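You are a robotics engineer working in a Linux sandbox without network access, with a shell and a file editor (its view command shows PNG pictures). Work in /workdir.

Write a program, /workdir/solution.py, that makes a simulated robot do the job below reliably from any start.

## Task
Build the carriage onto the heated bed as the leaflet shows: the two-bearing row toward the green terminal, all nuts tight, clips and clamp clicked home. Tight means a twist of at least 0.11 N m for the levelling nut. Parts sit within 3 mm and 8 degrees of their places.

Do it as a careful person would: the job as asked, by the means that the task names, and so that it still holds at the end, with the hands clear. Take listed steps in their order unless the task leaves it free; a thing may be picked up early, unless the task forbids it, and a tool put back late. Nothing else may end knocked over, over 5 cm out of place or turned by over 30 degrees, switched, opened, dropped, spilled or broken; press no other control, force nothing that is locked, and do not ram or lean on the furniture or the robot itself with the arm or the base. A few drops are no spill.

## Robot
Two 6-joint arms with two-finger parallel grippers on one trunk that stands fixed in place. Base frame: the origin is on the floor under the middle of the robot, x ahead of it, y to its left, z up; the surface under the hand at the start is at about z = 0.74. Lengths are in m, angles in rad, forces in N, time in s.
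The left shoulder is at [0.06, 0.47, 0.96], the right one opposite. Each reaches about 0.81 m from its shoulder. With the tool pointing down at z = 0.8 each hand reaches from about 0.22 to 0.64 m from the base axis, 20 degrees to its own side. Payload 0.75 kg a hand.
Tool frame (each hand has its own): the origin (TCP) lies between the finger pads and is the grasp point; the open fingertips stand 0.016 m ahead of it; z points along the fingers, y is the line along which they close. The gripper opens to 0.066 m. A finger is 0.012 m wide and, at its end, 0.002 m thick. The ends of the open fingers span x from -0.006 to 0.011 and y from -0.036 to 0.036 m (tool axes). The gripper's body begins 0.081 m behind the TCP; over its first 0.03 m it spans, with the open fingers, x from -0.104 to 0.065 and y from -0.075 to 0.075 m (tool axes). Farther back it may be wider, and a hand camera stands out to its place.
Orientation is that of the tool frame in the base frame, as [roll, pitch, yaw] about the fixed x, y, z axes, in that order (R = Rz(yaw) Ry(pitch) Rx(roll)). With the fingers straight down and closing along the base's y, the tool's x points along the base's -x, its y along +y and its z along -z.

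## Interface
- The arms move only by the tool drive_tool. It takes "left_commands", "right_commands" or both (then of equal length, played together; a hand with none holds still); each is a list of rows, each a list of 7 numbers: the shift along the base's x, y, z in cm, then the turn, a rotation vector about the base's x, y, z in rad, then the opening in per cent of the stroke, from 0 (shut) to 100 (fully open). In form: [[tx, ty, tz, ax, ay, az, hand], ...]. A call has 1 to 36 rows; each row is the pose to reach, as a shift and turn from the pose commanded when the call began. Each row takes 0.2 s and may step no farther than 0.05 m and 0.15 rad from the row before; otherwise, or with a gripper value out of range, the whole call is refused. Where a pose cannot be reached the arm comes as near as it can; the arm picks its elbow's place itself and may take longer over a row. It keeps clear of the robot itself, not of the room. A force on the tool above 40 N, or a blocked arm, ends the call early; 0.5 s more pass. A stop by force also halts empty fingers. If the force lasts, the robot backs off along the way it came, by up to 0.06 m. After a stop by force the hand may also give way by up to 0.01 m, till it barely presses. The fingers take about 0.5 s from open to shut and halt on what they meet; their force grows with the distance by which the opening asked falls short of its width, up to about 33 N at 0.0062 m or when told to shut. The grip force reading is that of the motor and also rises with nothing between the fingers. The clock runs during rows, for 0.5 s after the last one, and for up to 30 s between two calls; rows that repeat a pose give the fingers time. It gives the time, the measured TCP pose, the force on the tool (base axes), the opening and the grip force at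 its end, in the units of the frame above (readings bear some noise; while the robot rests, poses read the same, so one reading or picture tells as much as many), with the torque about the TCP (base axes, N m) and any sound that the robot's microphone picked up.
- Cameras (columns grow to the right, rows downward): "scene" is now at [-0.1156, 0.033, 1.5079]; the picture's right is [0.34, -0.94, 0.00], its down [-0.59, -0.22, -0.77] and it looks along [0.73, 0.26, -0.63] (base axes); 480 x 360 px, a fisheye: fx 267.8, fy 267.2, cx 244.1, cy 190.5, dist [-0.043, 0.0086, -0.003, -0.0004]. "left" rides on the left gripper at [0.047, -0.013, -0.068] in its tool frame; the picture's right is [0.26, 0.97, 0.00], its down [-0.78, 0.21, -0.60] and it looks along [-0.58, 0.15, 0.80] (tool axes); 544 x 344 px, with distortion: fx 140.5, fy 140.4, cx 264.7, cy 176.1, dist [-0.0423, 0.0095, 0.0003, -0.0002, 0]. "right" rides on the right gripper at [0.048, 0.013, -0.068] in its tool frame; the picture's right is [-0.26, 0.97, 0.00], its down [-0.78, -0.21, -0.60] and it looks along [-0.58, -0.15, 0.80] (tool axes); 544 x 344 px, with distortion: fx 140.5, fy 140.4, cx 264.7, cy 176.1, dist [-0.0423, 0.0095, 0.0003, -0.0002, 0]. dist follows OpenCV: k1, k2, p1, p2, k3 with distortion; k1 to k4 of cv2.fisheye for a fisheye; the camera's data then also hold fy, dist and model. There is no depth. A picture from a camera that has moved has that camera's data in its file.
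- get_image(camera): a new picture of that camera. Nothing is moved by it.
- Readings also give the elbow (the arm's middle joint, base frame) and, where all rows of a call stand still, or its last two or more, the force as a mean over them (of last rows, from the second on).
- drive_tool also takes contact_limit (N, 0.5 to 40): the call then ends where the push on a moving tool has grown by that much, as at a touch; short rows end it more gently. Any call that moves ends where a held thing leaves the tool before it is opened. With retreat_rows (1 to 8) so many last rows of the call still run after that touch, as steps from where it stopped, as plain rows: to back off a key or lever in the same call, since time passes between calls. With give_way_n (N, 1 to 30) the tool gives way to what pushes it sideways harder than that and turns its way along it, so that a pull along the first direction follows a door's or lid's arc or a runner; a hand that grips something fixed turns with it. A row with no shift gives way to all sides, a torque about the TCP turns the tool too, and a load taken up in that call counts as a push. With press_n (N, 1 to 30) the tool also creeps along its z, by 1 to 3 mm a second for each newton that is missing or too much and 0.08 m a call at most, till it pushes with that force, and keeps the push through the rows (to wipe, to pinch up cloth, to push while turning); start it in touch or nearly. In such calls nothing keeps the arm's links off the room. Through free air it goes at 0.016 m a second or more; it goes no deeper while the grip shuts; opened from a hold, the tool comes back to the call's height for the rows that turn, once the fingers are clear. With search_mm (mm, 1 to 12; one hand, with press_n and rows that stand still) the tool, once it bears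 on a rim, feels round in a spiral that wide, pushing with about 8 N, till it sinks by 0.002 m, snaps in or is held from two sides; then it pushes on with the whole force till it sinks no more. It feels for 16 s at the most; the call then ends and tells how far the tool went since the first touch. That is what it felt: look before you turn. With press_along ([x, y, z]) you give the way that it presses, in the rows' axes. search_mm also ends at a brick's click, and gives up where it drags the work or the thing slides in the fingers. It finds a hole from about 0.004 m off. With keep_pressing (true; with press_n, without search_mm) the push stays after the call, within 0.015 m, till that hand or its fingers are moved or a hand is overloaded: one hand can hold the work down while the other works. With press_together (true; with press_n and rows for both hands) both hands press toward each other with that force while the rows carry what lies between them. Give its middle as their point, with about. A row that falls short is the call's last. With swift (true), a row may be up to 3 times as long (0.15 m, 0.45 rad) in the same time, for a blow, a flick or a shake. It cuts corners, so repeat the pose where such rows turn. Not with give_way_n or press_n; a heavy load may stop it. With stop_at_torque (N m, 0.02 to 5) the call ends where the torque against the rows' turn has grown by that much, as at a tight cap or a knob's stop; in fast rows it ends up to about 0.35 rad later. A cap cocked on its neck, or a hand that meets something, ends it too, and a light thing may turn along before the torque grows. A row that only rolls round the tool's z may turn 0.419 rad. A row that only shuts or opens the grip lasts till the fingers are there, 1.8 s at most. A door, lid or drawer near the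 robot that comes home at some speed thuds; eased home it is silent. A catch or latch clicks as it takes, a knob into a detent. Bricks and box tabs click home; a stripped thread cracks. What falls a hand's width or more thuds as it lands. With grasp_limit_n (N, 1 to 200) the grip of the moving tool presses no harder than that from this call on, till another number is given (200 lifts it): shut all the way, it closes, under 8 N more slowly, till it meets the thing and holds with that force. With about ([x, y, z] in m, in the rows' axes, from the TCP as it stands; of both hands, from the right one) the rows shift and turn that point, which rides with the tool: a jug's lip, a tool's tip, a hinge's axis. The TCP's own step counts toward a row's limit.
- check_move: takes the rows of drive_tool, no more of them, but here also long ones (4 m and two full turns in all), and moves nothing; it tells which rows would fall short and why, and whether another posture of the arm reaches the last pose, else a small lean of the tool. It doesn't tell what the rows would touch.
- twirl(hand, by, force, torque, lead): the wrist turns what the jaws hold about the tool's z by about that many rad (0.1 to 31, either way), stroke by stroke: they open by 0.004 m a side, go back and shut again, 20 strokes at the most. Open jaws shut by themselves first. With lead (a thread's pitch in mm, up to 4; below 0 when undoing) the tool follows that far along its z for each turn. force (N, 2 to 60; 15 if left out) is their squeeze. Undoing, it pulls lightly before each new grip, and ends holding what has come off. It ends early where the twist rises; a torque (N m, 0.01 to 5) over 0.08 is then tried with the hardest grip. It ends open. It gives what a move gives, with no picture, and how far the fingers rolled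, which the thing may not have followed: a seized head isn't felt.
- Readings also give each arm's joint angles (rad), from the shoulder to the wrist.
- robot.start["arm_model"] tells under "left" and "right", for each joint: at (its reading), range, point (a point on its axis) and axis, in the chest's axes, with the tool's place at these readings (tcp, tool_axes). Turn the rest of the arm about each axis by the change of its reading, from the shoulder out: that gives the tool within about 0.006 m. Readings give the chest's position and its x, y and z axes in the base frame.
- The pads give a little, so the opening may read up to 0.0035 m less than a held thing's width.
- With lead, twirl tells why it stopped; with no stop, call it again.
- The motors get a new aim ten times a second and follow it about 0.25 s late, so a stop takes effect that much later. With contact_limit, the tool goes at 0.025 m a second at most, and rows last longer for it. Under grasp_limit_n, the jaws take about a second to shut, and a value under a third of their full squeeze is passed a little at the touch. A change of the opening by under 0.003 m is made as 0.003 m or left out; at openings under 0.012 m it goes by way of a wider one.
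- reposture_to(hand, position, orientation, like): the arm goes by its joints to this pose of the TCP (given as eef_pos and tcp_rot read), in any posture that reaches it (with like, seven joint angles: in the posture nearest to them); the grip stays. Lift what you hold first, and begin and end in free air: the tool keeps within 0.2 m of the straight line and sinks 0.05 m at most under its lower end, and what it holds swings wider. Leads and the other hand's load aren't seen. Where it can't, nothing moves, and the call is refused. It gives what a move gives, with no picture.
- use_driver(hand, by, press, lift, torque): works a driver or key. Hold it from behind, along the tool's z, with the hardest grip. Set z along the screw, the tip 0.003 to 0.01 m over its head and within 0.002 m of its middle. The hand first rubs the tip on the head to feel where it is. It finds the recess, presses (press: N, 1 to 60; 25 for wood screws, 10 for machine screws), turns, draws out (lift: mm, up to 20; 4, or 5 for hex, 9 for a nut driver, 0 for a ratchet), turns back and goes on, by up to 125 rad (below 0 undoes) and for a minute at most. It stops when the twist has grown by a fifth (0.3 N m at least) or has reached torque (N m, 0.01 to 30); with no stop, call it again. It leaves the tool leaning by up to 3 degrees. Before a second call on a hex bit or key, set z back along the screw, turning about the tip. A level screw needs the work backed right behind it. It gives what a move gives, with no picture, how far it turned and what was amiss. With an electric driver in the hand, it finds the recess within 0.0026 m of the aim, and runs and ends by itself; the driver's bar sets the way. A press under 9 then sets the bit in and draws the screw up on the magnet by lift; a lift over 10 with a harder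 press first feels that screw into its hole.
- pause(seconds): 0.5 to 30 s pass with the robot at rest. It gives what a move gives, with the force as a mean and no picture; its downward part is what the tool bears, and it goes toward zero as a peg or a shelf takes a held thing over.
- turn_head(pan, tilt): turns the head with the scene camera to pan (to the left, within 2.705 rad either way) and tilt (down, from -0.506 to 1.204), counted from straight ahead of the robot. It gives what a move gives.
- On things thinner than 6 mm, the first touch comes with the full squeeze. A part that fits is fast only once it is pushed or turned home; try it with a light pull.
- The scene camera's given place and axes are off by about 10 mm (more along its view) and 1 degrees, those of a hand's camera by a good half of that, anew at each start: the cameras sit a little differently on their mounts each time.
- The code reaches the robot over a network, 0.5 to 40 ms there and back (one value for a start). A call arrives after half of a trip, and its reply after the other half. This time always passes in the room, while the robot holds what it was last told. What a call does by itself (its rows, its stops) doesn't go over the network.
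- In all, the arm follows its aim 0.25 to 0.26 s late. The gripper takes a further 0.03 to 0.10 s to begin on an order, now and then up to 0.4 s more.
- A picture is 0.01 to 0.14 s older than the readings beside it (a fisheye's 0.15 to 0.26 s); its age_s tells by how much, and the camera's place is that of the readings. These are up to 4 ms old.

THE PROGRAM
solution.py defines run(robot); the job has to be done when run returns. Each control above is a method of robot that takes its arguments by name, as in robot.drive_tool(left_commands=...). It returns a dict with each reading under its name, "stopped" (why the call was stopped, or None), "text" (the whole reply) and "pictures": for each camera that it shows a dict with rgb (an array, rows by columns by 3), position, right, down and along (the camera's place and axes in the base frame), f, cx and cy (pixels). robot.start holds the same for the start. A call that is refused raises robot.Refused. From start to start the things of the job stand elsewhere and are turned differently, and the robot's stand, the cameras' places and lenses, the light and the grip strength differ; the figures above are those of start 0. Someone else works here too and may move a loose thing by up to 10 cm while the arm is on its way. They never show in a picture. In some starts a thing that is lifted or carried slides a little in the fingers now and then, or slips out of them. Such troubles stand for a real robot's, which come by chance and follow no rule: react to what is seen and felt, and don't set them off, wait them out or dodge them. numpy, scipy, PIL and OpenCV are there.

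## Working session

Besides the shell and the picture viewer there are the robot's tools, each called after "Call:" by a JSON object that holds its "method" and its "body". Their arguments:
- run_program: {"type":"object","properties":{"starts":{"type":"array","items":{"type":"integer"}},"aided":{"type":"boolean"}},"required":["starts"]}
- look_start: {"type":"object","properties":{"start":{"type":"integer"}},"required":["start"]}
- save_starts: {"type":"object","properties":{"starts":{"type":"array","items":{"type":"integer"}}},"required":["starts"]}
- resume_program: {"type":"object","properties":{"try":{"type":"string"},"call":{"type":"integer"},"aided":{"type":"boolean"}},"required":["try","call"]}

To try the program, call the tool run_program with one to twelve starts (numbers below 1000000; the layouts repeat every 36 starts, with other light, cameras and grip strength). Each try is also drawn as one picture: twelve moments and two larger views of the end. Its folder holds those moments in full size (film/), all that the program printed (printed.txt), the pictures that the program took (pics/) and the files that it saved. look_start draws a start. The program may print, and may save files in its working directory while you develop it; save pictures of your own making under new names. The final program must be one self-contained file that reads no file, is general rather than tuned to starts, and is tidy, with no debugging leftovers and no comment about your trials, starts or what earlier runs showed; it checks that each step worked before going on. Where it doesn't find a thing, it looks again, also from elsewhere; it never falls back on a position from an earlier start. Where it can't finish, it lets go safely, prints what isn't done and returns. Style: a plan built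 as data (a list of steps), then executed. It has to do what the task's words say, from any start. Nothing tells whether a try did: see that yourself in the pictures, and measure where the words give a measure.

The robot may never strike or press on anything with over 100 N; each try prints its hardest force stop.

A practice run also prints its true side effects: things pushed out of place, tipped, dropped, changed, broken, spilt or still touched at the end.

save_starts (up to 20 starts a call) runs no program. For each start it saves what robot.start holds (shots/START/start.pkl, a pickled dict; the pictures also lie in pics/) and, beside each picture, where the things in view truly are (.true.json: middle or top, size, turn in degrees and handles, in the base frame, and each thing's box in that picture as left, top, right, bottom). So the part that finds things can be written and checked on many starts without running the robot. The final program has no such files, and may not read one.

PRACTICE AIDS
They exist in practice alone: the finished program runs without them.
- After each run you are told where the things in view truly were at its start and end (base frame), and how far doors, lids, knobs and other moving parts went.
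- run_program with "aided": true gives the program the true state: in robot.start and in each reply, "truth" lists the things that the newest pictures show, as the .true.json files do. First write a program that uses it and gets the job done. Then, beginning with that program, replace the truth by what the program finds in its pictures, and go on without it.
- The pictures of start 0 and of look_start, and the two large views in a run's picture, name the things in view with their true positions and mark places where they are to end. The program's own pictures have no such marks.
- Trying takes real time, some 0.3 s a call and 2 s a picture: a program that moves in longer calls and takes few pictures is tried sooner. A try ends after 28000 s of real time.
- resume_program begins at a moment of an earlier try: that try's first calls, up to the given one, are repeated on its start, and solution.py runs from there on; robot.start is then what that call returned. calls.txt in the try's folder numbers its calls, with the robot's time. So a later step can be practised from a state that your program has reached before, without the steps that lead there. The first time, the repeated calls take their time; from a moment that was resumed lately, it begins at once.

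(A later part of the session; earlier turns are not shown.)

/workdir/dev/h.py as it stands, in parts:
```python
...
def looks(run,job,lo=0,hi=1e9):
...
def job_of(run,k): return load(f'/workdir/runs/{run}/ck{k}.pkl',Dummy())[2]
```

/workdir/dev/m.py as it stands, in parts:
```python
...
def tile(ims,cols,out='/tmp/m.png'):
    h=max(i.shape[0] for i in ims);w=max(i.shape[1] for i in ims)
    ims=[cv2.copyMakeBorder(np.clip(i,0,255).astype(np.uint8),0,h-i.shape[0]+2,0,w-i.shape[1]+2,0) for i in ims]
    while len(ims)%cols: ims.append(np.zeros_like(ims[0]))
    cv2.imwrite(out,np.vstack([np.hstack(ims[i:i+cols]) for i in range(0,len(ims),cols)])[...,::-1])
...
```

```bash
cd /workdir; cat runs/036_start4/say.txt | sed 's/; the commanded pose.*//; s/  */ /g'
```

```text
GRIP 0.005 200 q5 -163 [-2.2 2.3 -2.2] [-5. 9.] 0.0386 33.1 tw -0.01 [ 7.1 -6.5 -0.3] [0.08 0.13] nut -105.0 0.779 0 bed [0.373, 0.119, 0.76] -90.0 0
 q5 -98 [-1.2 2.3 -2. ] [1. 7.] 0.0386 33.4 tw 0.05 [ 6.2 -7.3 -0.1] [ 0.06 -0.17] nut -170.0 0.779 0 bed [0.372, 0.12, 0.76] -91.0 0
 q5 -32 [-1. 1.1 -2.3] [2. 3.] 0.0386 32.8 tw 0.07 [ 1.3 -2. -0.2] [-0.06 -0.17] nut 124.0 0.778 0 bed [0.371, 0.121, 0.76] -90.0 0
 q5 34 [-2.6 1.6 -2.5] [-3. 9.] 0.0386 32.9 tw 0.14 [ 0.1 -0.5 -0.5] [-0.09 -0.25] nut 58.0 0.778 0 bed [0.371, 0.123, 0.76] -90.0 0
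 q5 100 [-4.6 2.6 -2.4] [-9. 14.] 0.0386 33.0 tw 0.11 [-5. 3.1 -0.1] [-0.19 -0.12] nut -8.0 0.778 0 bed [0.371, 0.122, 0.76] -90.0 0
 q5 163 [-3.6 3.9 -2.5] [-7. 20.] 0.0386 33.2 tw 0.09 [ 2.6 -3. 0.9] [ 0.15 -0.01] nut -71.0 0.778 0 bed [0.372, 0.121, 0.76] -90.0 0
GRIP 0.005 200 q5 -163 [-1.1 -1.5 0.2] [2. 5.] 0.038 33.3 tw -0.02 [ 2.2 -2. -0.2] [0.08 0.11] nut -70.0 0.778 0 bed [0.371, 0.122, 0.76] -90.0 0
 q5 -98 [-1.5 -1.7 0.1] [5. 7.] 0.038 32.7 tw 0.05 [ 2.9 -2.8 0.1] [-0.14 -0.32] nut -135.0 0.778 0 bed [0.373, 0.12, 0.76] -89.0 0
 q5 -32 [-1.6 -1.6 -0. ] [3. 5.] 0.0378 32.6 tw 0.07 [ 6.2 -4.9 0.3] [-0.02 -0.11] nut 159.0 0.778 0 bed [0.374, 0.119, 0.76] -90.0 0
 q5 34 [ 0.2 -0.4 -0.2] [3. 4.] 0.0378 32.4 tw 0.12 [ 3.8 -2.6 -0.6] [ 0.12 -0.11] nut 93.0 0.778 0 bed [0.374, 0.118, 0.76] -90.0 0
 q5 100 [ 0.5 -0.9 -0.3] [4. 2.] 0.0378 32.9 tw 0.05 [ 9. -9.7 -0.5] [0.05 0.1 ] nut 28.0 0.777 0 bed [0.372, 0.12, 0.76] -91.0 0
 q5 163 [ 0.1 -1.3 -0. ] [3. 0.] 0.0378 32.2 tw 0.03 [ 0.4 -0.8 -0.1] [-0.22 0.02] nut -35.0 0.777 0 bed [0.372, 0.122, 0.76] -91.0 0
GRIP 0.002 200 q5 -163 [-0.4 -1.5 -0.9] [4. 4.] 0.0378 32.6 tw 0.04 [-8.3 9.1 0.3] [-0.21 -0.1 ] nut -35.0 0.778 0 bed [0.371, 0.122, 0.76] -91.0 0
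 q5 -98 [-2.1 -1.1 -1.4] [0. 5.] 0.0376 32.7 tw 0.08 [ 1.4 -2.6 1.1] [-0.26 -0.32] nut -101.0 0.777 0 bed [0.372, 0.122, 0.76] -90.0 0
 q5 -32 [-2.2 -0.3 -1.7] [2. 8.] 0.0376 32.9 tw 0.09 [ 1.6 -2.4 1.8] [0.12 0.17] nut -166.0 0.777 0 bed [0.373, 0.121, 0.76] -91.0 0
 q5 34 [-0.4 1.5 -1.9] [5. 6.] 0.0376 32.6 tw 0.04 [ 2.4 -2.6 -0.6] [ 0.1 -0.11] nut 127.0 0.777 0 bed [0.373, 0.121, 0.76] -91.0 0
 q5 100 [ 0.7 0.7 -1.8] [6. 0.] 0.0376 32.9 tw 0.08 [ 1.2 -1. -2.6] [-0.12 -0.05] nut 62.0 0.777 0 bed [0.372, 0.122, 0.76] -91.0 0
 q5 163 [-0.6 0.7 -1.6] [3. 3.] 0.0376 33.1 tw 0.11 [-2.8 2.6 -0.2] [-0.18 0.12] nut -1.0 0.777 0 bed [0.37, 0.123, 0.76] -91.0 0
GRIP -0.002 20 q5 -163 [-0.5 -0.9 1.8] [0. 2.] 0.0378 18.6 tw 0.01 [-6.3 7.5 -0.3] [-0.12 -0.16] nut -1.0 0.777 0 bed [0.37, 0.123, 0.76] -91.0 0
 q5 -98 [-1.4 -0.7 1.6] [0. 1.] 0.0378 20.1 tw 0.06 [-2.6 0.4 1.3] [-0.13 -0.22] nut -67.0 0.777 0 bed [0.37, 0.123, 0.76] -91.0 0
 q5 -32 [-1.9 0.2 1.4] [-1. 4.] 0.0378 19.4 tw 0.09 [ 0.5 -1.6 3.8] [-0.15 -0.01] nut -133.0 0.776 0 bed [0.37, 0.123, 0.76] -91.0 0
 q5 34 [-1. 0.9 1.1] [3. 4.] 0.0378 19.8 tw 0.03 [ 6. -6.5 4. ] [0.2 0.22] nut 161.0 0.776 0 bed [0.37, 0.123, 0.76] -91.0 0
 q5 100 [-1. 1. 1.2] [1. 1.] 0.0378 19.5 tw 0.11 [-7.5 8.4 0.3] [-0.16 -0.09] nut 95.0 0.776 0 bed [0.369, 0.124, 0.76] -91.0 0
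 q5 163 [-0.8 -0.1 0.9] [ 3. -0.] 0.0378 19.1 tw 0.08 [ 5.6 -6.4 0.8] [0.11 0.06] nut 33.0 0.776 0 bed [0.369, 0.124, 0.76] -91.0 0
GRIP -0.002 200 q5 -163 [ 0.9 -0.7 0.3] [10. -7.] 0.0378 33.0 tw -0.02 [-0.1 0.5 0.7] [-0.15 -0.14] nut 33.0 0.776 0 bed [0.37, 0.124, 0.76] -91.0 0
 q5 -98 [-0.5 -0.2 -0.1] [ 6. -2.] 0.0378 33.1 tw 0.11 [ 2.9 -3.9 -0.6] [-0.31 -0.24] nut -33.0 0.776 0 bed [0.37, 0.124, 0.76] -91.0 0
 q5 -32 [-1.1 0. -0.4] [ 3. -2.] 0.0378 32.9 tw 0.07 [-0.9 1.8 -0.3] [-0.3 0.13] nut -99.0 0.776 0 bed [0.371, 0.123, 0.76] -91.0 0
 q5 34 [-0. 0.8 -0.2] [ 4. -1.] 0.0378 33.0 tw 0.06 [ 3. -3.5 0.2] [0.1 0.38] nut -165.0 0.776 0 bed [0.371, 0.123, 0.76] -91.0 0
 q5 100 [ 0.6 0.8 -0.3] [ 6. -6.] 0.0378 33.1 tw 0.12 [ 2. -2.7 -0.9] [0.04 0.14] nut 129.0 0.776 0 bed [0.37, 0.123, 0.76] -91.0 0
 q5 163 [ 0.4 0.9 -0.2] [ 5. -4.] 0.0378 32.8 tw 0.04 [-3. 4. -0.2] [-0.27 -0.03] nut 66.0 0.776 0 bed [0.369, 0.125, 0.76] -91.0 0
GRIP 0.003 200 q5 -163 [-1.3 -0.4 0.9] [5. 8.] 0.0 23.4 tw 0.03 [-2.7 2.7 -0.3] [0.01 0.11] nut 51.0 0.775 0 bed [0.38, 0.095, 0.76] -95.0 0
 q5 -98 [ 0.6 -0.7 0.9] [11. 3.] 0.0 22.6 tw 0.06 [ 5.6 -6.4 0. ] [0. 0.09] nut 54.0 0.775 0 bed [0.38, 0.095, 0.76] -95.0 0
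 q5 -32 [-1.7 0.4 -0.1] [0. 6.] 0.0 23.0 tw 0.04 [-2.3 1.3 -1.9] [-0.03 0.07] nut 54.0 0.775 0 bed [0.38, 0.095, 0.76] -95.0 0
 q5 34 [-0. -0.6 -0.1] [6. 1.] 0.0 23.0 tw 0.01 [ 4.9 -8.2 -1.1] [0.08 0.06] nut 54.0 0.775 0 bed [0.38, 0.095, 0.76] -95.0 0
 q5 100 [-0.5 -0. -0.3] [5. 6.] 0.0 22.8 tw 0.09 [-0.3 0.1 -1.5] [-0.11 -0.03] nut 54.0 0.775 0 bed [0.38, 0.095, 0.76] -95.0 0
 q5 163 [-0.3 0.2 0.5] [4. 5.] 0.0 22.8 tw 0.09 [ 2.3 -2.9 0.1] [0.04 0.01] nut 54.0 0.775 0 bed [0.38, 0.095, 0.76] -95.0 0
GRIP 0.003 200 q5 -163 [-6.2 -2.2 -2.1] [ 1. -8.] 0.0027 32.9 tw 0.03 [-2.7 1.8 -1. ] [-0.16 -0.03] nut 159.0 0.779 0 bed [0.471, 0.019, 0.76] 40.0 0
 ! 408 stopped in row 3 (left hand): the held thing left the tool
 q5 -97 [-1.7 2.8 -1.7] [ 1. -1.] 0.0 24.7 tw -0.06 [-6. 6.4 0.2] [-0.08 -0.05] nut 159.0 0.779 0 bed [0.47, 0.018, 0.76] 40.0 0
END call 408 t 678 real 193
```

```bash
cd /workdir; f(){ grep -v -E "^(stock|board )" runs/033_start$1/say.txt | cut -c1-140 | sed 's/; the commanded pose.*//' | grep -B$2 -m$3 TROUBLE; }; echo "-- 0"; f 0 5 2; echo "-- 2"; f 2 6 3; echo "-- 10"; f 10 7 4; echo "-- 13"; f 13 2 2; grep "stock clamp" runs/033_start13/say.txt
```

```text
-- 0
[193] take spacer right [326.3 107.9 749. ] 0.18 leans -0.4 -0.4
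  [197] hover 0.98 [-0.2  0.4  0. ] T[-4 -2  0]
  [198] down r miss [-1.3 -0.5 -1.9] 0.5 F [ -4.2 -12.1   2.9] w 0.0302
  [205] hold spacer 0.95 [ 1.  -0.7  0.2] w 0.0141 T[-5 -3  1]
  [205] base bed 0.0 [0. 0. 0.] 0.0 T[-5 -2 17]
TROUBLE [205] put on spacer 4: the bed is no longer where it was
--
[282] take spacer right [326.9 109.6 749. ] 0.18 leans -0.4 -0.4
  [286] hover 0.98 [0.1 0.4 0. ] T[-4 -2  0]
  [287] down r miss [ 0.1 -2.3 -3. ] 0.4 F [-3.8 -9.7  1.7] w 0.03
  [294] hold spacer 0.94 [ 0.4  0.2 -0.9] w 0.0141 T[-6 -3  1]
  [294] base bed 0.0 [0. 0. 0.] 0.0 T[-5 -2 17]
TROUBLE [294] put on spacer 4: the bed is no longer where it was
-- 2
  [74] down r miss [1.  1.  2.4] 0.6 F [-1.8 -5.6  3.5] w 0.054
  [79] set down r miss [ 0.5  0.9 -0.2] 0.4 F [-0.5 -3.1  5.4] w 0.038
  [86] base bed 0.71 [0.1 0.1 0. ] 0.0 T[-2  1 17]
  [87] at screw r miss [ -6.7  -7.1 -22.6] 2.6 F [-3.6 -3.7 16.3] w 0.0376
  [90] base bed 0.85 [ 0.1 -0.2  0. ] -0.27 T[-2  1 17]
  [91] at screw l miss [-1.8 -0.6 -0.7] 0.3 F [ 1.9 -1.   2.9] w 0.0198
TROUBLE [92] draw the bed within reach: the grip on a screw of the bed failed
--
== 7 put on nut 1 call 295 t 484 real 624
[296] take nut right [ 338.8 -244.4  748.5] 0.09 leans -0.2 -0.2
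  [299] hover 0.98 [-0.5 -0.3  0. ] T[-2  1  0]
  [300] down r miss [-0.1  1.  -1.3] 0.2 F [1.4 0.4 2.7] w 0.0542
  [307] hold nut 0.98 [0.3 0.1 0.7] w 0.0387 T[-3  1 -1]t1
  [307] base bed 0.0 [0. 0. 0.] 0.0 T[-3  1 17]
TROUBLE [307] put on nut 1: the bed is no longer where it was
--
== 8 put on nut 2 call 400 t 644 real 783
[400] take nut right [ 504.2 -133.   748.5] 0.09 leans -0.2 -0.2
  [403] hover 0.98 [ 0.1 -0.2  0. ] T[-2  1  0]
  [404] down r miss [0.2 0.1 1. ] 0.4 F [-4.2 -4.6  2.6] w 0.0538
  [411] hold nut 0.98 [0.7 0.3 0.8] w 0.0387 T[-3  0  0]t1
  [411] base bed 0.0 [0. 0. 0.] 0.0 T[-2  1 17]
TROUBLE [411] put on nut 2: the bed is no longer where it was
-- 10
haul [370.   0. 743.] 174.0 [-0.25, -0.25]
[70] take spacer left [419.5  23.3 749. ] 0.9 leans 0.0 0.0
  [73] hover 0.97 [-0.1 -0.6  0. ] T[5 1 0]
  [74] down l miss [-1.4 -0.2 -1.1] 0.2 F [ 0.  -0.9  2. ] w 0.0299
  [79] set down l miss [ 0.   0.1 -1.5] 0.4 F [-0.6 -1.   2.4] w 0.0143
[81] take spacer left [395.2  85.7 749. ] 0.9 leans 0.0 0.0
  [84] hover 0.0 [0. 0. 0.] T[-44  20   0]
TROUBLE [84] draw the bed within reach: a spacer is no longer where it was
--
  [185] down r miss [-0.2 -0.3 -0.2] 0.2 F [0.9 0.1 3. ] w 0.0396
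  [190] set down r miss [-0.5  0.4 -0.6] 0.5 F [ 0.6 -0.5  3.1] w 0.0223
[193] take clamp left [333.5 -52.4 746. ] 0.94 leans 0.2 0.2
  [196] hover 0.97 [ 0.4 -0.6  0. ] T[4 2 0]t90
  [197] down l miss [-0.1 -0.7 -0.2] 0.2 F [-1.3 -0.6  2.8] w 0.0453
  [202] set down l miss [-0.9  0.6 -1.8] 0.5 F [ 1.  -1.5  6. ] w 0.0292
   ! 206 stopped in row 13 (left hand): the held thing left the tool
TROUBLE [206] draw the bed within reach: the left arm was stopped in row 13 (left hand): the held thing left the tool
haul [380. -10. 743.] -174.0 [-0.25, -0.25]
  [287] base bed 0.79 [ 0.5 -0.5  0. ] 0.01 T[ 4  1 17]
  [288] at screw r miss [ 1.9 -0.4 -0.7] 0.2 F [1.7 0.4 3. ] w 0.0198
  [291] base bed 0.74 [-1.6 -0.1  0. ] 0.06 T[ 6  1 17]
  [292] at screw l miss [ -6.6   6.7 -25.5] 1.9 F [-1.  -0.7  1.6] w 0.0202
TROUBLE [294] draw the bed within reach: the grip on a screw of the bed failed
--
  [419] tap [ 2.3 -1.3] h 36.4 xy [ 1.2 -2.8] F 7.9 G[ 1 -7 37] t0 y-122
  [420] tap [-2.6  0. ] h 36.5 xy [-3.6 -0.1] F 8.5 G[-3 -4 37] t0 y-122
  [421] tap [ 2.6 -0. ] h 36.4 xy [ 2.4 -1.1] F 6.3 G[ 3 -5 37] t0 y-122
  [422] tap [-2.3 -1.3] h 36.3 xy [-2.6 -2.3] F 9.7 G[-3 -6 37] t0 y-122
  [423] tap [2.3 1.3] h 36.2 xy [1.9 1.2] F 7.3 G[ 2 -3 37] t0 y-122
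  [424] tap [-1.3 -2.3] h 36.3 xy [-1.9 -3.6] F 9.0 G[-2 -7 37] t0 y-122
  [425] tap [1.3 2.3] h 35.7 xy [1.5 1.2] F 7.4 G[ 2 -2 36] t0 y-122
TROUBLE [425] put on spacer 1: a spacer did not go onto its seat
-- 13
[116] take clamp left [371.7  -4.2 746. ] 0.9 leans 0.0 0.0
  [119] hover 0.49 [-0.4 -0.2  0. ] T[5 2 0]t90
TROUBLE [119] draw the bed within reach: a clamp is no longer where it was
--
[192] take clamp left [371.6  -4.6 746. ] 0.9 leans 0.0 0.0
  [195] hover 0.4 [-0.2 -0.4  0. ] T[5 3 0]t90
TROUBLE [195] draw the bed within reach: a clamp is no longer where it was
stock clamp 1 [(0.93, 371.7, -4.2, '')]
stock clamp 1 [(0.94, 371.6, -4.6, 'T[4 3 0]t90')]
stock clamp 1 [(0.91, 371.7, -4.5, 'T[4 3 0]t90')]
stock clamp 1 [(0.87, 372.1, -4.5, '')]
```

```bash
cd /workdir/dev; cat > t_v.py <<'E'
from h import *
# t_v.py run:ck:lo:hi ... shows raw looks
ims=[]
for a in sys.argv[1:]:
    run,k,lo,hi=a.split(':');j=job_of(run,int(k))
    for n,sh in looks(run,j,int(lo),int(hi)).items():
        im=np.clip(sh.rgb,0,255).astype(np.uint8).copy();cv2.putText(im,f'{run} {n} {sh.side}',(5,15),0,0.5,(255,255,0));ims.append(im)
tile(ims,3)
E
python3 t_v.py 033_start0:5:201:205 033_start2:7:303:307 033_start3:9:290:330 033_start13:1:119:119; grep -m1 -B4 TROUBLE ../runs/033_start3/say.txt
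```

```text
  [299] hover 0.97 [ 0.5 -0.5  0. ] T[-1  4  0]
  [300] down r miss [0.6 1.4 0.3] 0.5 F [-12.5  -7.7   3.2] w 0.0537
  [307] hold nut 0.98 [-0.5 -0.5  1.1] w 0.0383 T[-1  3  0]t2
  [307] base bed 0.0 [0. 0. 0.] 0.0 T[-2  3 17]
TROUBLE [307] put on nut 3: the bed is no longer where it was
```

View /tmp/m.png

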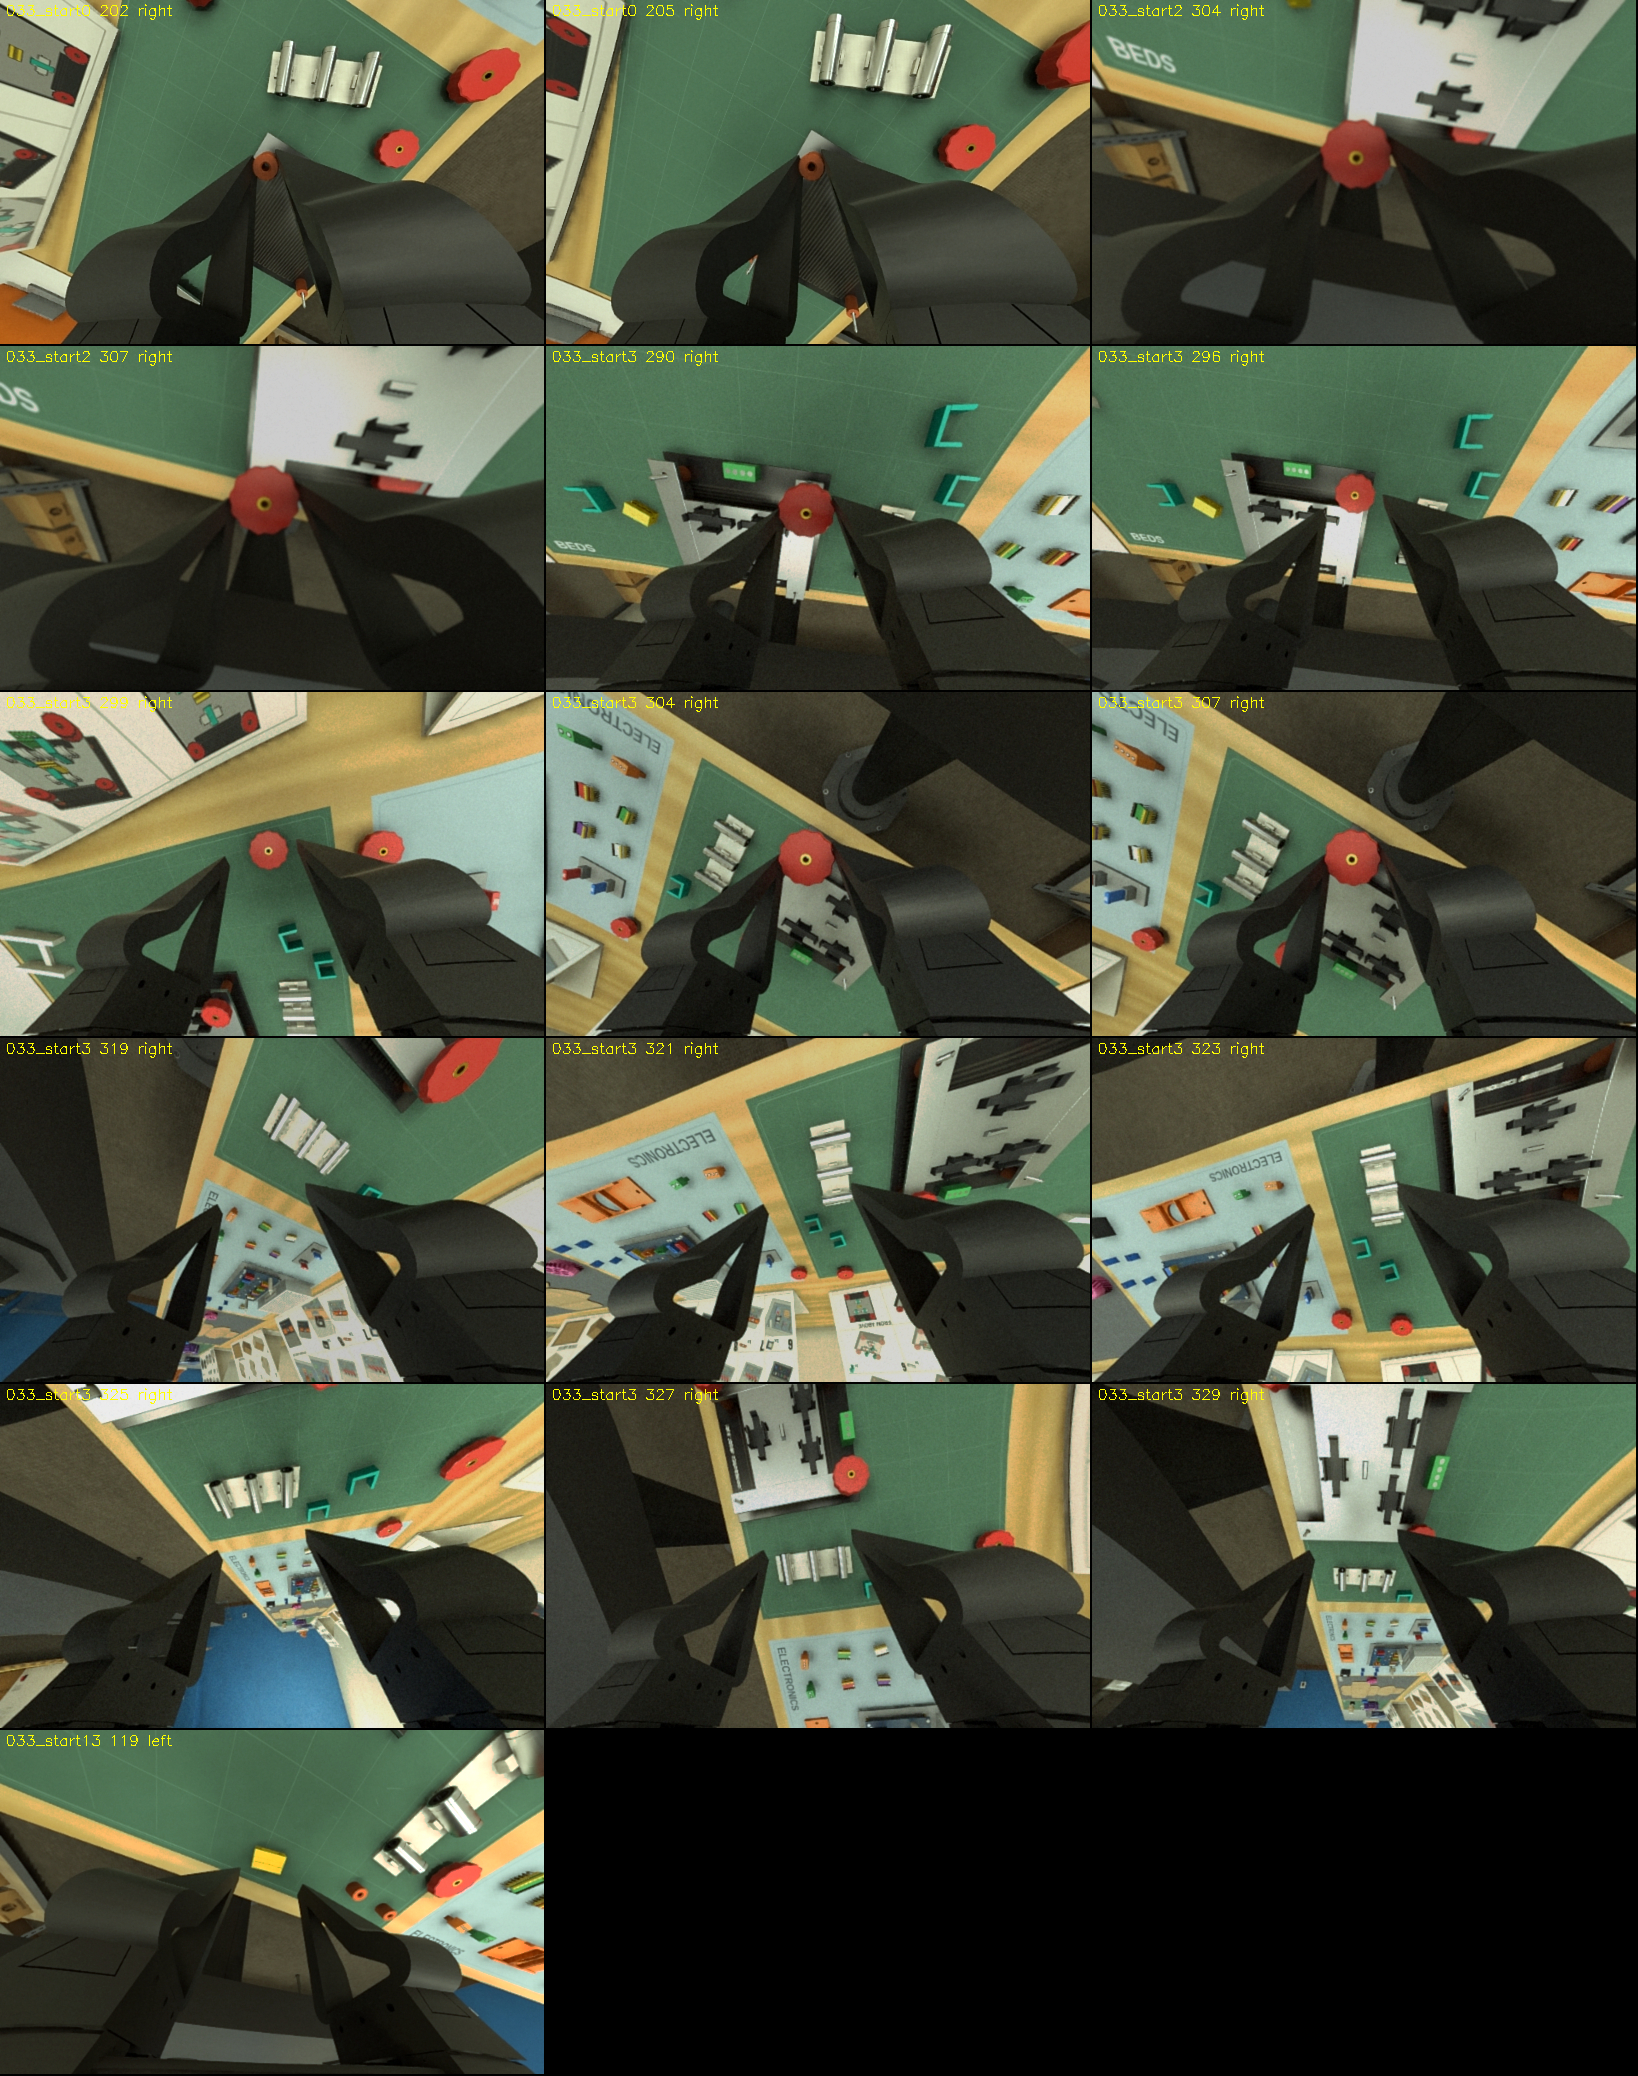

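```bash
cd /workdir; wc src/*.py; cat src/a_geometry.py src/b_pictures.py
```

```text
  138   561  4322 src/a_geometry.py
  278  1661 12814 src/b_pictures.py
  316  2161 16578 src/c_parts.py
  228  1369 11050 src/d_arm.py
  329  2295 17911 src/e_bench.py
  469  2558 24151 src/f_job.py
 1758 10605 86826 total
from collections import namedtuple
from itertools import product

import cv2
import numpy as np
from scipy.ndimage import gaussian_filter1d
from scipy.optimize import linear_sum_assignment
from scipy.spatial import cKDTree
from scipy.spatial.transform import Rotation

# ---------------------------------------------------------------- geometry

TABLE = 0.74
UP = np.array([0.0, 0.0, 1.0])
DOWN = np.diag([-1.0, 1.0, -1.0])          # tool axes with the fingers straight down


def rot_z(a):
    c, s = np.cos(a), np.sin(a)
    return np.array([[c, -s, 0], [s, c, 0], [0, 0, 1.0]])


def rot_y(a):
    c, s = np.cos(a), np.sin(a)
    return np.array([[c, 0, s], [0, 1.0, 0], [-s, 0, c]])


def rot_of(vector):
    return cv2.Rodrigues(np.asarray(vector, float))[0]


def vector_of(R):
    return Rotation.from_matrix(R).as_rotvec()


def wrap(a, period=2 * np.pi):
    return (a + period / 2) % period - period / 2


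def norm(v):
    return np.linalg.norm(v, axis=-1)


def heading(a):
    return np.array([np.cos(a), np.sin(a), 0.0])


class Pose:
    """A place p and axes R (as columns); `a @ b` chains poses or maps points."""

    def __init__(self, p=(0, 0, 0), R=None):
        self.p = np.array(p, float)
        self.R = np.eye(3) if R is None else np.array(R, float)

    def __matmul__(self, other):
        if isinstance(other, Pose):
            return Pose(self.p + self.R @ other.p, self.R @ other.R)
        return np.asarray(other, float) @ self.R.T + self.p

    def inv(self):
        return Pose(-self.R.T @ self.p, self.R.T)

    def shifted(self, d):
        return Pose(self.p + d, self.R)

    def raised(self, h):
        return Pose(self.p + h * UP, self.R)

    def turned(self, vector, about=None):
        Q = rot_of(vector)
        about = self.p if about is None else np.asarray(about, float)
        return Pose(about + Q @ (self.p - about), Q @ self.R)

    def toward(self, other, share):
        turn = rot_of(share * vector_of(other.R @ self.R.T))
        return Pose(self.p + share * (other.p - self.p), turn @ self.R)

    @property
    def yaw(self):
        return np.arctan2(self.R[1, 0], self.R[0, 0])


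def flat(x, y, yaw=0.0, z=TABLE):
    return Pose((x, y, z), rot_z(yaw))


def leeway(level, height, tilt, turn):
    """Rows of shift and turn by which a pose may be off, each as large as is likely."""
    sizes = np.array([level, level, height, tilt, tilt, turn], float)
    return np.diag(sizes)[sizes > 0]


def nudged(pose, motion):
    return pose.turned(motion[3:]).shifted(motion[:3])


def tool_pose(p, yaw, lean=0.0, toward=None):
    """Fingers down at p, the camera looking along yaw, the tips leaning toward a heading."""
    toward = yaw if toward is None else toward
    return Pose(p, rot_of(lean * heading(toward - np.pi / 2)) @ rot_z(yaw) @ DOWN)


# ---------------------------------------------------------------- arm kinematics

SHOULDER = {"left": np.array([0.06, 0.47, 0.96]), "right": np.array([0.06, -0.47, 0.96])}
UPPER_ARM, FOREARM, HAND = np.array([0.0595, 0.0, 0.3]), 0.3, 0.1998
JOINT_LOW = np.array([-3.05, -1.81, 0.40, -3.05, -1.83, -3.05])
JOINT_HIGH = np.array([3.05, 1.22, 3.10, 3.05, 2.19, 3.05])


def forward(side, q):
    upper = rot_z(q[0]) @ rot_y(q[1])
    fore = upper @ rot_y(q[2])
    R = fore @ rot_z(q[3]) @ rot_y(q[4]) @ rot_z(q[5])
    return Pose(SHOULDER[side] + upper @ UPPER_ARM + fore[:, 2] * FOREARM + R[:, 2] * HAND, R)


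def inverse(side, pose):
    """Joint angles (elbow up, wrist bent down) for a tool pose, or None."""
    w = pose.p - pose.R[:, 2] * HAND - SHOULDER[side]
    upper, crank = norm(UPPER_ARM), np.arctan2(UPPER_ARM[0], UPPER_ARM[2])
    c = (w @ w - upper ** 2 - FOREARM ** 2) / (2 * upper * FOREARM)
    if abs(c) > 1:
        return None
    bend = np.arccos(c)
    waist = np.arctan2(w[1], w[0])
    lift = (np.arctan2(norm(w[:2]), w[2]) - crank
            - np.arctan2(FOREARM * np.sin(bend), upper + FOREARM * c))
    M = (rot_z(waist) @ rot_y(lift + bend + crank)).T @ pose.R
    return np.array([waist, lift, bend + crank, np.arctan2(M[1, 2], M[0, 2]),
                     np.arccos(np.clip(M[2, 2], -1, 1)), np.arctan2(M[2, 1], -M[2, 0])])


def read_pose(reply, side):
    R = Rotation.from_euler("xyz", reply[side + "_tcp_rot"]).as_matrix()
    return Pose(reply[side + "_eef_pos"], R)


# ---------------------------------------------------------------- pictures

MAT_SIZE = np.array([0.38, 0.58])
GRID_STEP, GRID_MARGIN = 0.05, 0.0046
MAT_COLOUR = np.array([78.0, 114.0, 84.0])


def given_pose(picture):
    u, _, v = np.linalg.svd(np.array([picture[k] for k in ("right", "down", "along")], float).T)
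    return Pose(picture["position"], u @ v)


class Shot:
    """A picture with its lens and the camera's pose."""

    def __init__(self, picture, pose=None, joints=None):
        self.raw = picture["rgb"].astype(np.float32)
        self.rgb = self.raw
        self.pose = pose or given_pose(picture)
        self.joints = joints
        self.fisheye = picture["model"] == "fisheye"
        self.f = np.array([picture["f"], picture["fy"]], float)
        self.c = np.array([picture["cx"], picture["cy"]], float) - 0.5
        self.dist = np.array(picture["dist"], float)
        self.size = np.array(self.raw.shape[1::-1])
        self.hidden = np.zeros(self.raw.shape[:2], bool)

    def project(self, points, pose=None):
        pose = pose or self.pose
        c = (points - pose.p) @ pose.R
        n = np.clip(c[..., :2] / np.maximum(c[..., 2:], 1e-4), -4, 4)
        k, r2 = self.dist, (n * n).sum(-1, keepdims=True) + 1e-12
        if self.fisheye:
            a = np.arctan(np.sqrt(r2))
            n = n * a * (1 + k[0] * a ** 2 + k[1] * a ** 4 + k[2] * a ** 6 + k[3] * a ** 8) / np.sqrt(r2)
        else:
            p = k[[3, 2]]
            n = n * (1 + k[0] * r2 + k[1] * r2 ** 2 + 2 * (n * p).sum(-1, keepdims=True)) + p * r2
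        return n * self.f + self.c

    def rays(self, uv):
        K = np.array([[self.f[0], 0, self.c[0]], [0, self.f[1], self.c[1]], [0, 0, 1]])
        uv = np.asarray(uv, float).reshape(-1, 1, 2)
        if self.fisheye:
            n = cv2.fisheye.undistortPoints(uv, K, self.dist)
        else:
            n = cv2.undistortPointsIter(uv, K, self.dist, None, None, (3, 40, 1e-7))
        return np.c_[n.reshape(-1, 2), np.ones(len(uv))] @ self.pose.R.T

    def on_plane(self, uv, z):
        d = self.rays(uv)
        return self.pose.p + d * (z - self.pose.p[2]) / np.minimum(d[:, 2:], -1e-3)

    def inside(self, uv, margin=2):
        return ((uv > margin) & (uv < self.size - 1 - margin)).all(-1)

    def hide(self, points):
        """Mark what a convex body covers."""
        points = points[((points - self.pose.p) @ self.pose.R)[:, 2] > 0.004]
        mask, hull = self.hidden.astype(np.uint8), cv2.convexHull(np.round(self.project(points)).astype(np.int32))
        self.hidden = cv2.polylines(cv2.fillConvexPoly(mask, hull, 1), [hull], True, 1, 5) > 0

    def shows(self, points):
        uv = self.project(points)
        u, v = np.moveaxis(np.clip(np.round(uv), 0, self.size - 1).astype(int), -1, 0)
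        return self.inside(uv) & ~self.hidden[v, u] & ((points - self.pose.p) @ self.pose.R[:, 2] > 0.01)

    @staticmethod
    def sample(image, uv):
        flat_uv = uv.reshape(-1, 2).astype(np.float32)
        count = len(flat_uv)
        padded = np.zeros((count // 512 + 1, 512, 2), np.float32)
        padded.reshape(-1, 2)[:count] = flat_uv
        out = cv2.remap(image, padded, None, cv2.INTER_LINEAR, borderMode=cv2.BORDER_REPLICATE)
        return out.reshape((-1,) + image.shape[2:])[:count].reshape(uv.shape[:-1] + image.shape[2:])

    def profiles(self, image, ends, reach, along=8):
        """Mean profiles of an image across short pieces of line, `ends` being (n, 2, 3)."""
        share = (np.arange(along)[:, None] + 0.5) / along
        uv = self.project(ends[:, :1] + share * (ends[:, 1:] - ends[:, :1]))
        way = uv[:, -1] - uv[:, 0]
        normal = way[:, ::-1] * [-1, 1] / (norm(way)[:, None] + 1e-9)
        offsets = np.arange(-reach - 3, reach + 3.01, 0.5)
        spots = uv[:, :, None] + normal[:, None, None] * offsets[:, None]
        return self.sample(image, spots).mean(1), offsets, normal

    def balance(self, mat):
        """Scale the colours so that the mat has its reference colour; False if it is hardly seen."""
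        x, y = np.meshgrid(np.arange(0.02, 0.37, 0.006), np.arange(0.02, 0.57, 0.006))
        uv = self.project(mat @ np.c_[x.ravel(), y.ravel(), 0 * x.ravel()])
        uv = uv[self.inside(uv)]
        colours = self.sample(cv2.GaussianBlur(self.raw, (0, 0), 1.5), uv)
        r, g, b = colours.T
        green = colours[(g > 1.08 * r) & (g > 1.05 * b) & (g > 35) & (g < 2.4 * r) & (b > 0.55 * r)]
        if len(green) < 60:
            return False
        gain = (MAT_COLOUR / np.median(green, 0)).astype(np.float32)
        self.rgb = self.raw * (gain + (gain.max() - gain) * np.clip((self.raw - 235) / 15, 0, 1))
        return True

    def mat_mask(self):
        smooth = cv2.GaussianBlur(self.rgb, (0, 0), 1.2) / MAT_COLOUR.astype(np.float32) + 0.02
        r, g, b = smooth.transpose(2, 0, 1)
        return (np.abs(r / g - 1) < 0.16) & (np.abs(b / g - 1) < 0.14) & (g > 0.5) & (g < 1.6)


def peaks(response, offsets):
    """Sub-pixel offset, height and index of each row's peak, and whether it is a true peak."""
    rows = np.arange(len(response))
    j = 6 + np.argmax(response[:, 6:-6], 1)
    a, b, c = response[rows, j - 1], response[rows, j], response[rows, j + 1]
    shift = 0.25 * (a - c) / np.minimum(a - 2 * b + c, -1e-9)
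    return offsets[j] + np.clip(shift, -0.25, 0.25), b, j, (b >= a) & (b >= c)


def pieces(a, b, length):
    """The line from a to b cut into pieces of about that length, as (n, 2, 3)."""
    points = np.linspace(a, b, max(1, int(round(norm(np.subtract(b, a)) / length))) + 1)
    return np.stack([points[:-1], points[1:]], 1)


def outline(corners, length):
    return np.concatenate([pieces(a, b, length) for a, b in zip(corners, np.roll(corners, -1, 0))])


class Marks:
    """Where pieces of a model's lines were found in one picture."""

    def __init__(self, shot, points, world, offset, normal, weight=1.0):
        self.shot, self.points, self.normal = shot, points, normal
        self.weight = np.broadcast_to(weight, offset.shape)
        self.uv = shot.project(world) + offset[:, None] * normal

    def errors(self, pose, camera=None):
        miss = self.shot.project(pose @ self.points, camera) - self.uv
        return (miss * self.normal).sum(1) * self.weight


def solve(errors, x, spread, scale, rounds=6):
    """Robust Gauss-Newton; x has a prior of that spread around zero."""
    x = np.array(x, float)
    for _ in range(rounds):
        r = errors(x)
        J = np.stack([(errors(x + 1e-5 * e) - r) / 1e-5 for e in np.eye(len(x))], 1)
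        w = 1 / (1 + (r / scale) ** 2) / scale ** 2
        H = J.T @ (J * w[:, None]) + np.diag(1 / np.square(spread))
        step = np.linalg.solve(H, -J.T @ (r * w) - x / np.square(spread))
        x += step
        if np.abs(step).max() < 1e-5:
            break
    return x


# ---------------------------------------------------------------- the mat as a gauge for the arms

MAT_BORDER = outline(np.array([[0, 0, 0], [1, 0, 0], [1, 1, 0], [0, 1, 0]]) * [*MAT_SIZE, 0], 0.02)
MAT_GRID = np.concatenate(
    [pieces((x, 0.0171, 0), (x, 0.5671, 0), 0.025) for x in GRID_MARGIN + GRID_STEP * np.arange(1, 8)]
    + [pieces((0.0171, y, 0), (0.3671, y, 0), 0.025) for y in GRID_MARGIN + GRID_STEP * np.arange(1, 12)])


def in_view(shot, pose, ends, farthest, shortest=5):
    world = pose @ ends
    uv = shot.project(world)
    keep = (shot.inside(uv, 4).all(1) & (norm(world.mean(1) - shot.pose.p) < farthest)
            & (norm(uv[:, 1] - uv[:, 0]) > shortest))
    return ends[keep], world[keep]


def border_marks(shot, mat, reach):
    """The mat's edge against the wooden table."""
    ends, world = in_view(shot, mat, MAT_BORDER, 0.45, 3)
    colours, offsets, normal = shot.profiles(shot.rgb, world, reach)
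    inward = shot.project(world.mean(1) * 0.99 + 0.01 * (mat @ [*MAT_SIZE / 2, 0])) - shot.project(world.mean(1))
    flip = (inward * normal).sum(1) > 0
    colours[flip], normal[flip] = colours[flip, ::-1], -normal[flip]
    r, g, b = np.moveaxis(colours + 1, 2, 0)
    is_mat = (g > 1.2 * r) & (g > 1.15 * b) & (g > 50)
    is_wood = (r > 1.05 * g) & (r < 1.6 * g) & (g > 1.25 * b) & (r > 120)
    response = gaussian_filter1d(r, 1.5, order=1) * np.roll(is_mat, 6, 1) * np.roll(is_wood, -5, 1)
    offset, height, _, found = peaks(response, offsets)
    k = found & (height > 4)
    return Marks(shot, ends[k].mean(1), world[k].mean(1), offset[k], normal[k], 0.4)


def grid_marks(shot, mat, reach):
    """The faint lines printed on the mat."""
    if not hasattr(shot, "ridges"):
        clear = cv2.erode(shot.mat_mask().astype(np.uint8), np.ones((5, 5))).astype(np.float32)
        level = np.log(shot.rgb.sum(2) + 10)
        around = cv2.GaussianBlur(level * clear, (0, 0), 3.5) / (cv2.GaussianBlur(clear, (0, 0), 3.5) + 1e-6)
        shot.ridges = np.dstack([(level - around) * clear, clear])
    ends, world = in_view(shot, mat, MAT_GRID, 0.26, 8)
    both, offsets, normal = shot.profiles(shot.ridges, world, reach, 24)
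    offset, height, j, found = peaks(gaussian_filter1d(both[..., 0], 1.8), offsets)
    clear = np.take_along_axis(both[..., 1], j[:, None] + np.arange(-4, 5), 1).min(1) > 0.75
    k = found & clear & (height > 0.005)
    return Marks(shot, ends[k].mean(1), world[k].mean(1), offset[k], normal[k], np.minimum(height[k] / 0.02, 1))


def find_mat(shot):
    """The mat's pose from a scene picture, to a centimetre or two, or None."""
    step = 0.004
    x, y = np.meshgrid(np.arange(0.1, 0.9, step), np.arange(-0.6, 0.6, step), indexing="ij")
    r, g, b = np.moveaxis(shot.sample(shot.raw, shot.project(np.dstack([x, y, 0 * x + TABLE]))), 2, 0)
    green = ((g > 1.12 * r) & (g > 1.08 * b) & (g > 35)).astype(np.float32)
    best = (0.2, None)
    size = np.round(MAT_SIZE / step).astype(int)
    for yaw in np.radians(np.arange(-12, 13, 2)):
        turn = cv2.getRotationMatrix2D((green.shape[1] / 2, green.shape[0] / 2), -np.degrees(yaw), 1)
        turned = cv2.warpAffine(green, turn, green.shape[::-1])
        fill = cv2.matchTemplate(turned, np.ones(size, np.float32), cv2.TM_CCORR) / size.prod()
        if fill.max() > best[0]:
            rows, cols = np.nonzero(fill > 0.997 * fill.max())
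            col, row = cv2.invertAffineTransform(turn) @ [cols.mean(), rows.mean(), 1]
            best = (fill.max(), flat(0.1 + (row - 0.5) * step, -0.6 + (col - 0.5) * step, yaw))
    return best[1]


class Calibration:
    """An arm's joint offsets, its sag, its stand's lean and its camera's seat on the hand."""

    SPREAD = np.r_[0.02, 0.01, 0.01, 0.05, 0.05, 0.05, [0.008] * 3, 0.005, 0.005, 0.012,
                   0.005, 0.005, [0.002] * 3, 0.003, 0.003]

    def __init__(self, side, picture, tool):
        self.side, self.nominal = side, tool.inv() @ given_pose(picture)
        self.set(np.zeros(len(self.SPREAD)))

    def set(self, x):
        self.x = x
        self.mount = Pose(self.nominal.p + self.nominal.R @ x[9:12], self.nominal.R @ rot_of(x[6:9]))
        self.stand = Pose().turned([x[12], x[13], 0], SHOULDER[self.side]).shifted(x[14:17])

    def offsets(self, q):
        load = np.sin([q[1] + 0.2, q[1] + q[2]])
        return self.x[:6] + [0, self.x[17] * load[0], self.x[18] * load[1], 0, 0, 0]

    def tool(self, joints):
        return self.stand @ forward(self.side, joints + self.offsets(joints))

    def camera(self, joints):
        return self.tool(joints) @ self.mount

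    def joints_for(self, pose):
        q = inverse(self.side, self.stand.inv() @ pose)
        return None if q is None else q - self.offsets(q)


def calibrate(rigs, shots, rough_mat, reaches=(45, 25, 12, 6, 5, 3, 2, 2)):
    """Fit the arms' calibrations and the mat's pose to the mat's lines; gives the mat and the share that fits."""
    spread = np.concatenate([rig.SPREAD for rig in rigs] + [[0.03, 0.03, 0.05]])

    def unpack(x):
        for rig, part in zip(rigs, np.split(x[:-3], len(rigs))):
            rig.set(part)
        return flat(*(rough_mat.p[:2] + x[-3:-1]), rough_mat.yaw + x[-1])

    def errors(x):
        mat = unpack(x)
        return np.concatenate([m.errors(mat, rig.camera(m.shot.joints)) for rig, m in marks])

    x = np.concatenate([rig.x for rig in rigs] + [np.zeros(3)])
    for reach in reaches:
        mat, marks = unpack(x), []
        for rig in rigs:
            for shot in shots[rig.side]:
                shot.pose = rig.camera(shot.joints)
                if reach > 10:
                    shot.balance(mat)
                marks.append((rig, border_marks(shot, mat, reach)))
                if reach < 6:
                    marks.append((rig, grid_marks(shot, mat, reach)))
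        x = solve(errors, x, spread, max(0.25, reach / 10), 4)
    good = np.abs(errors(x)) < 0.5
    return unpack(x), good.mean() if good.sum() > 200 else 0.0
```

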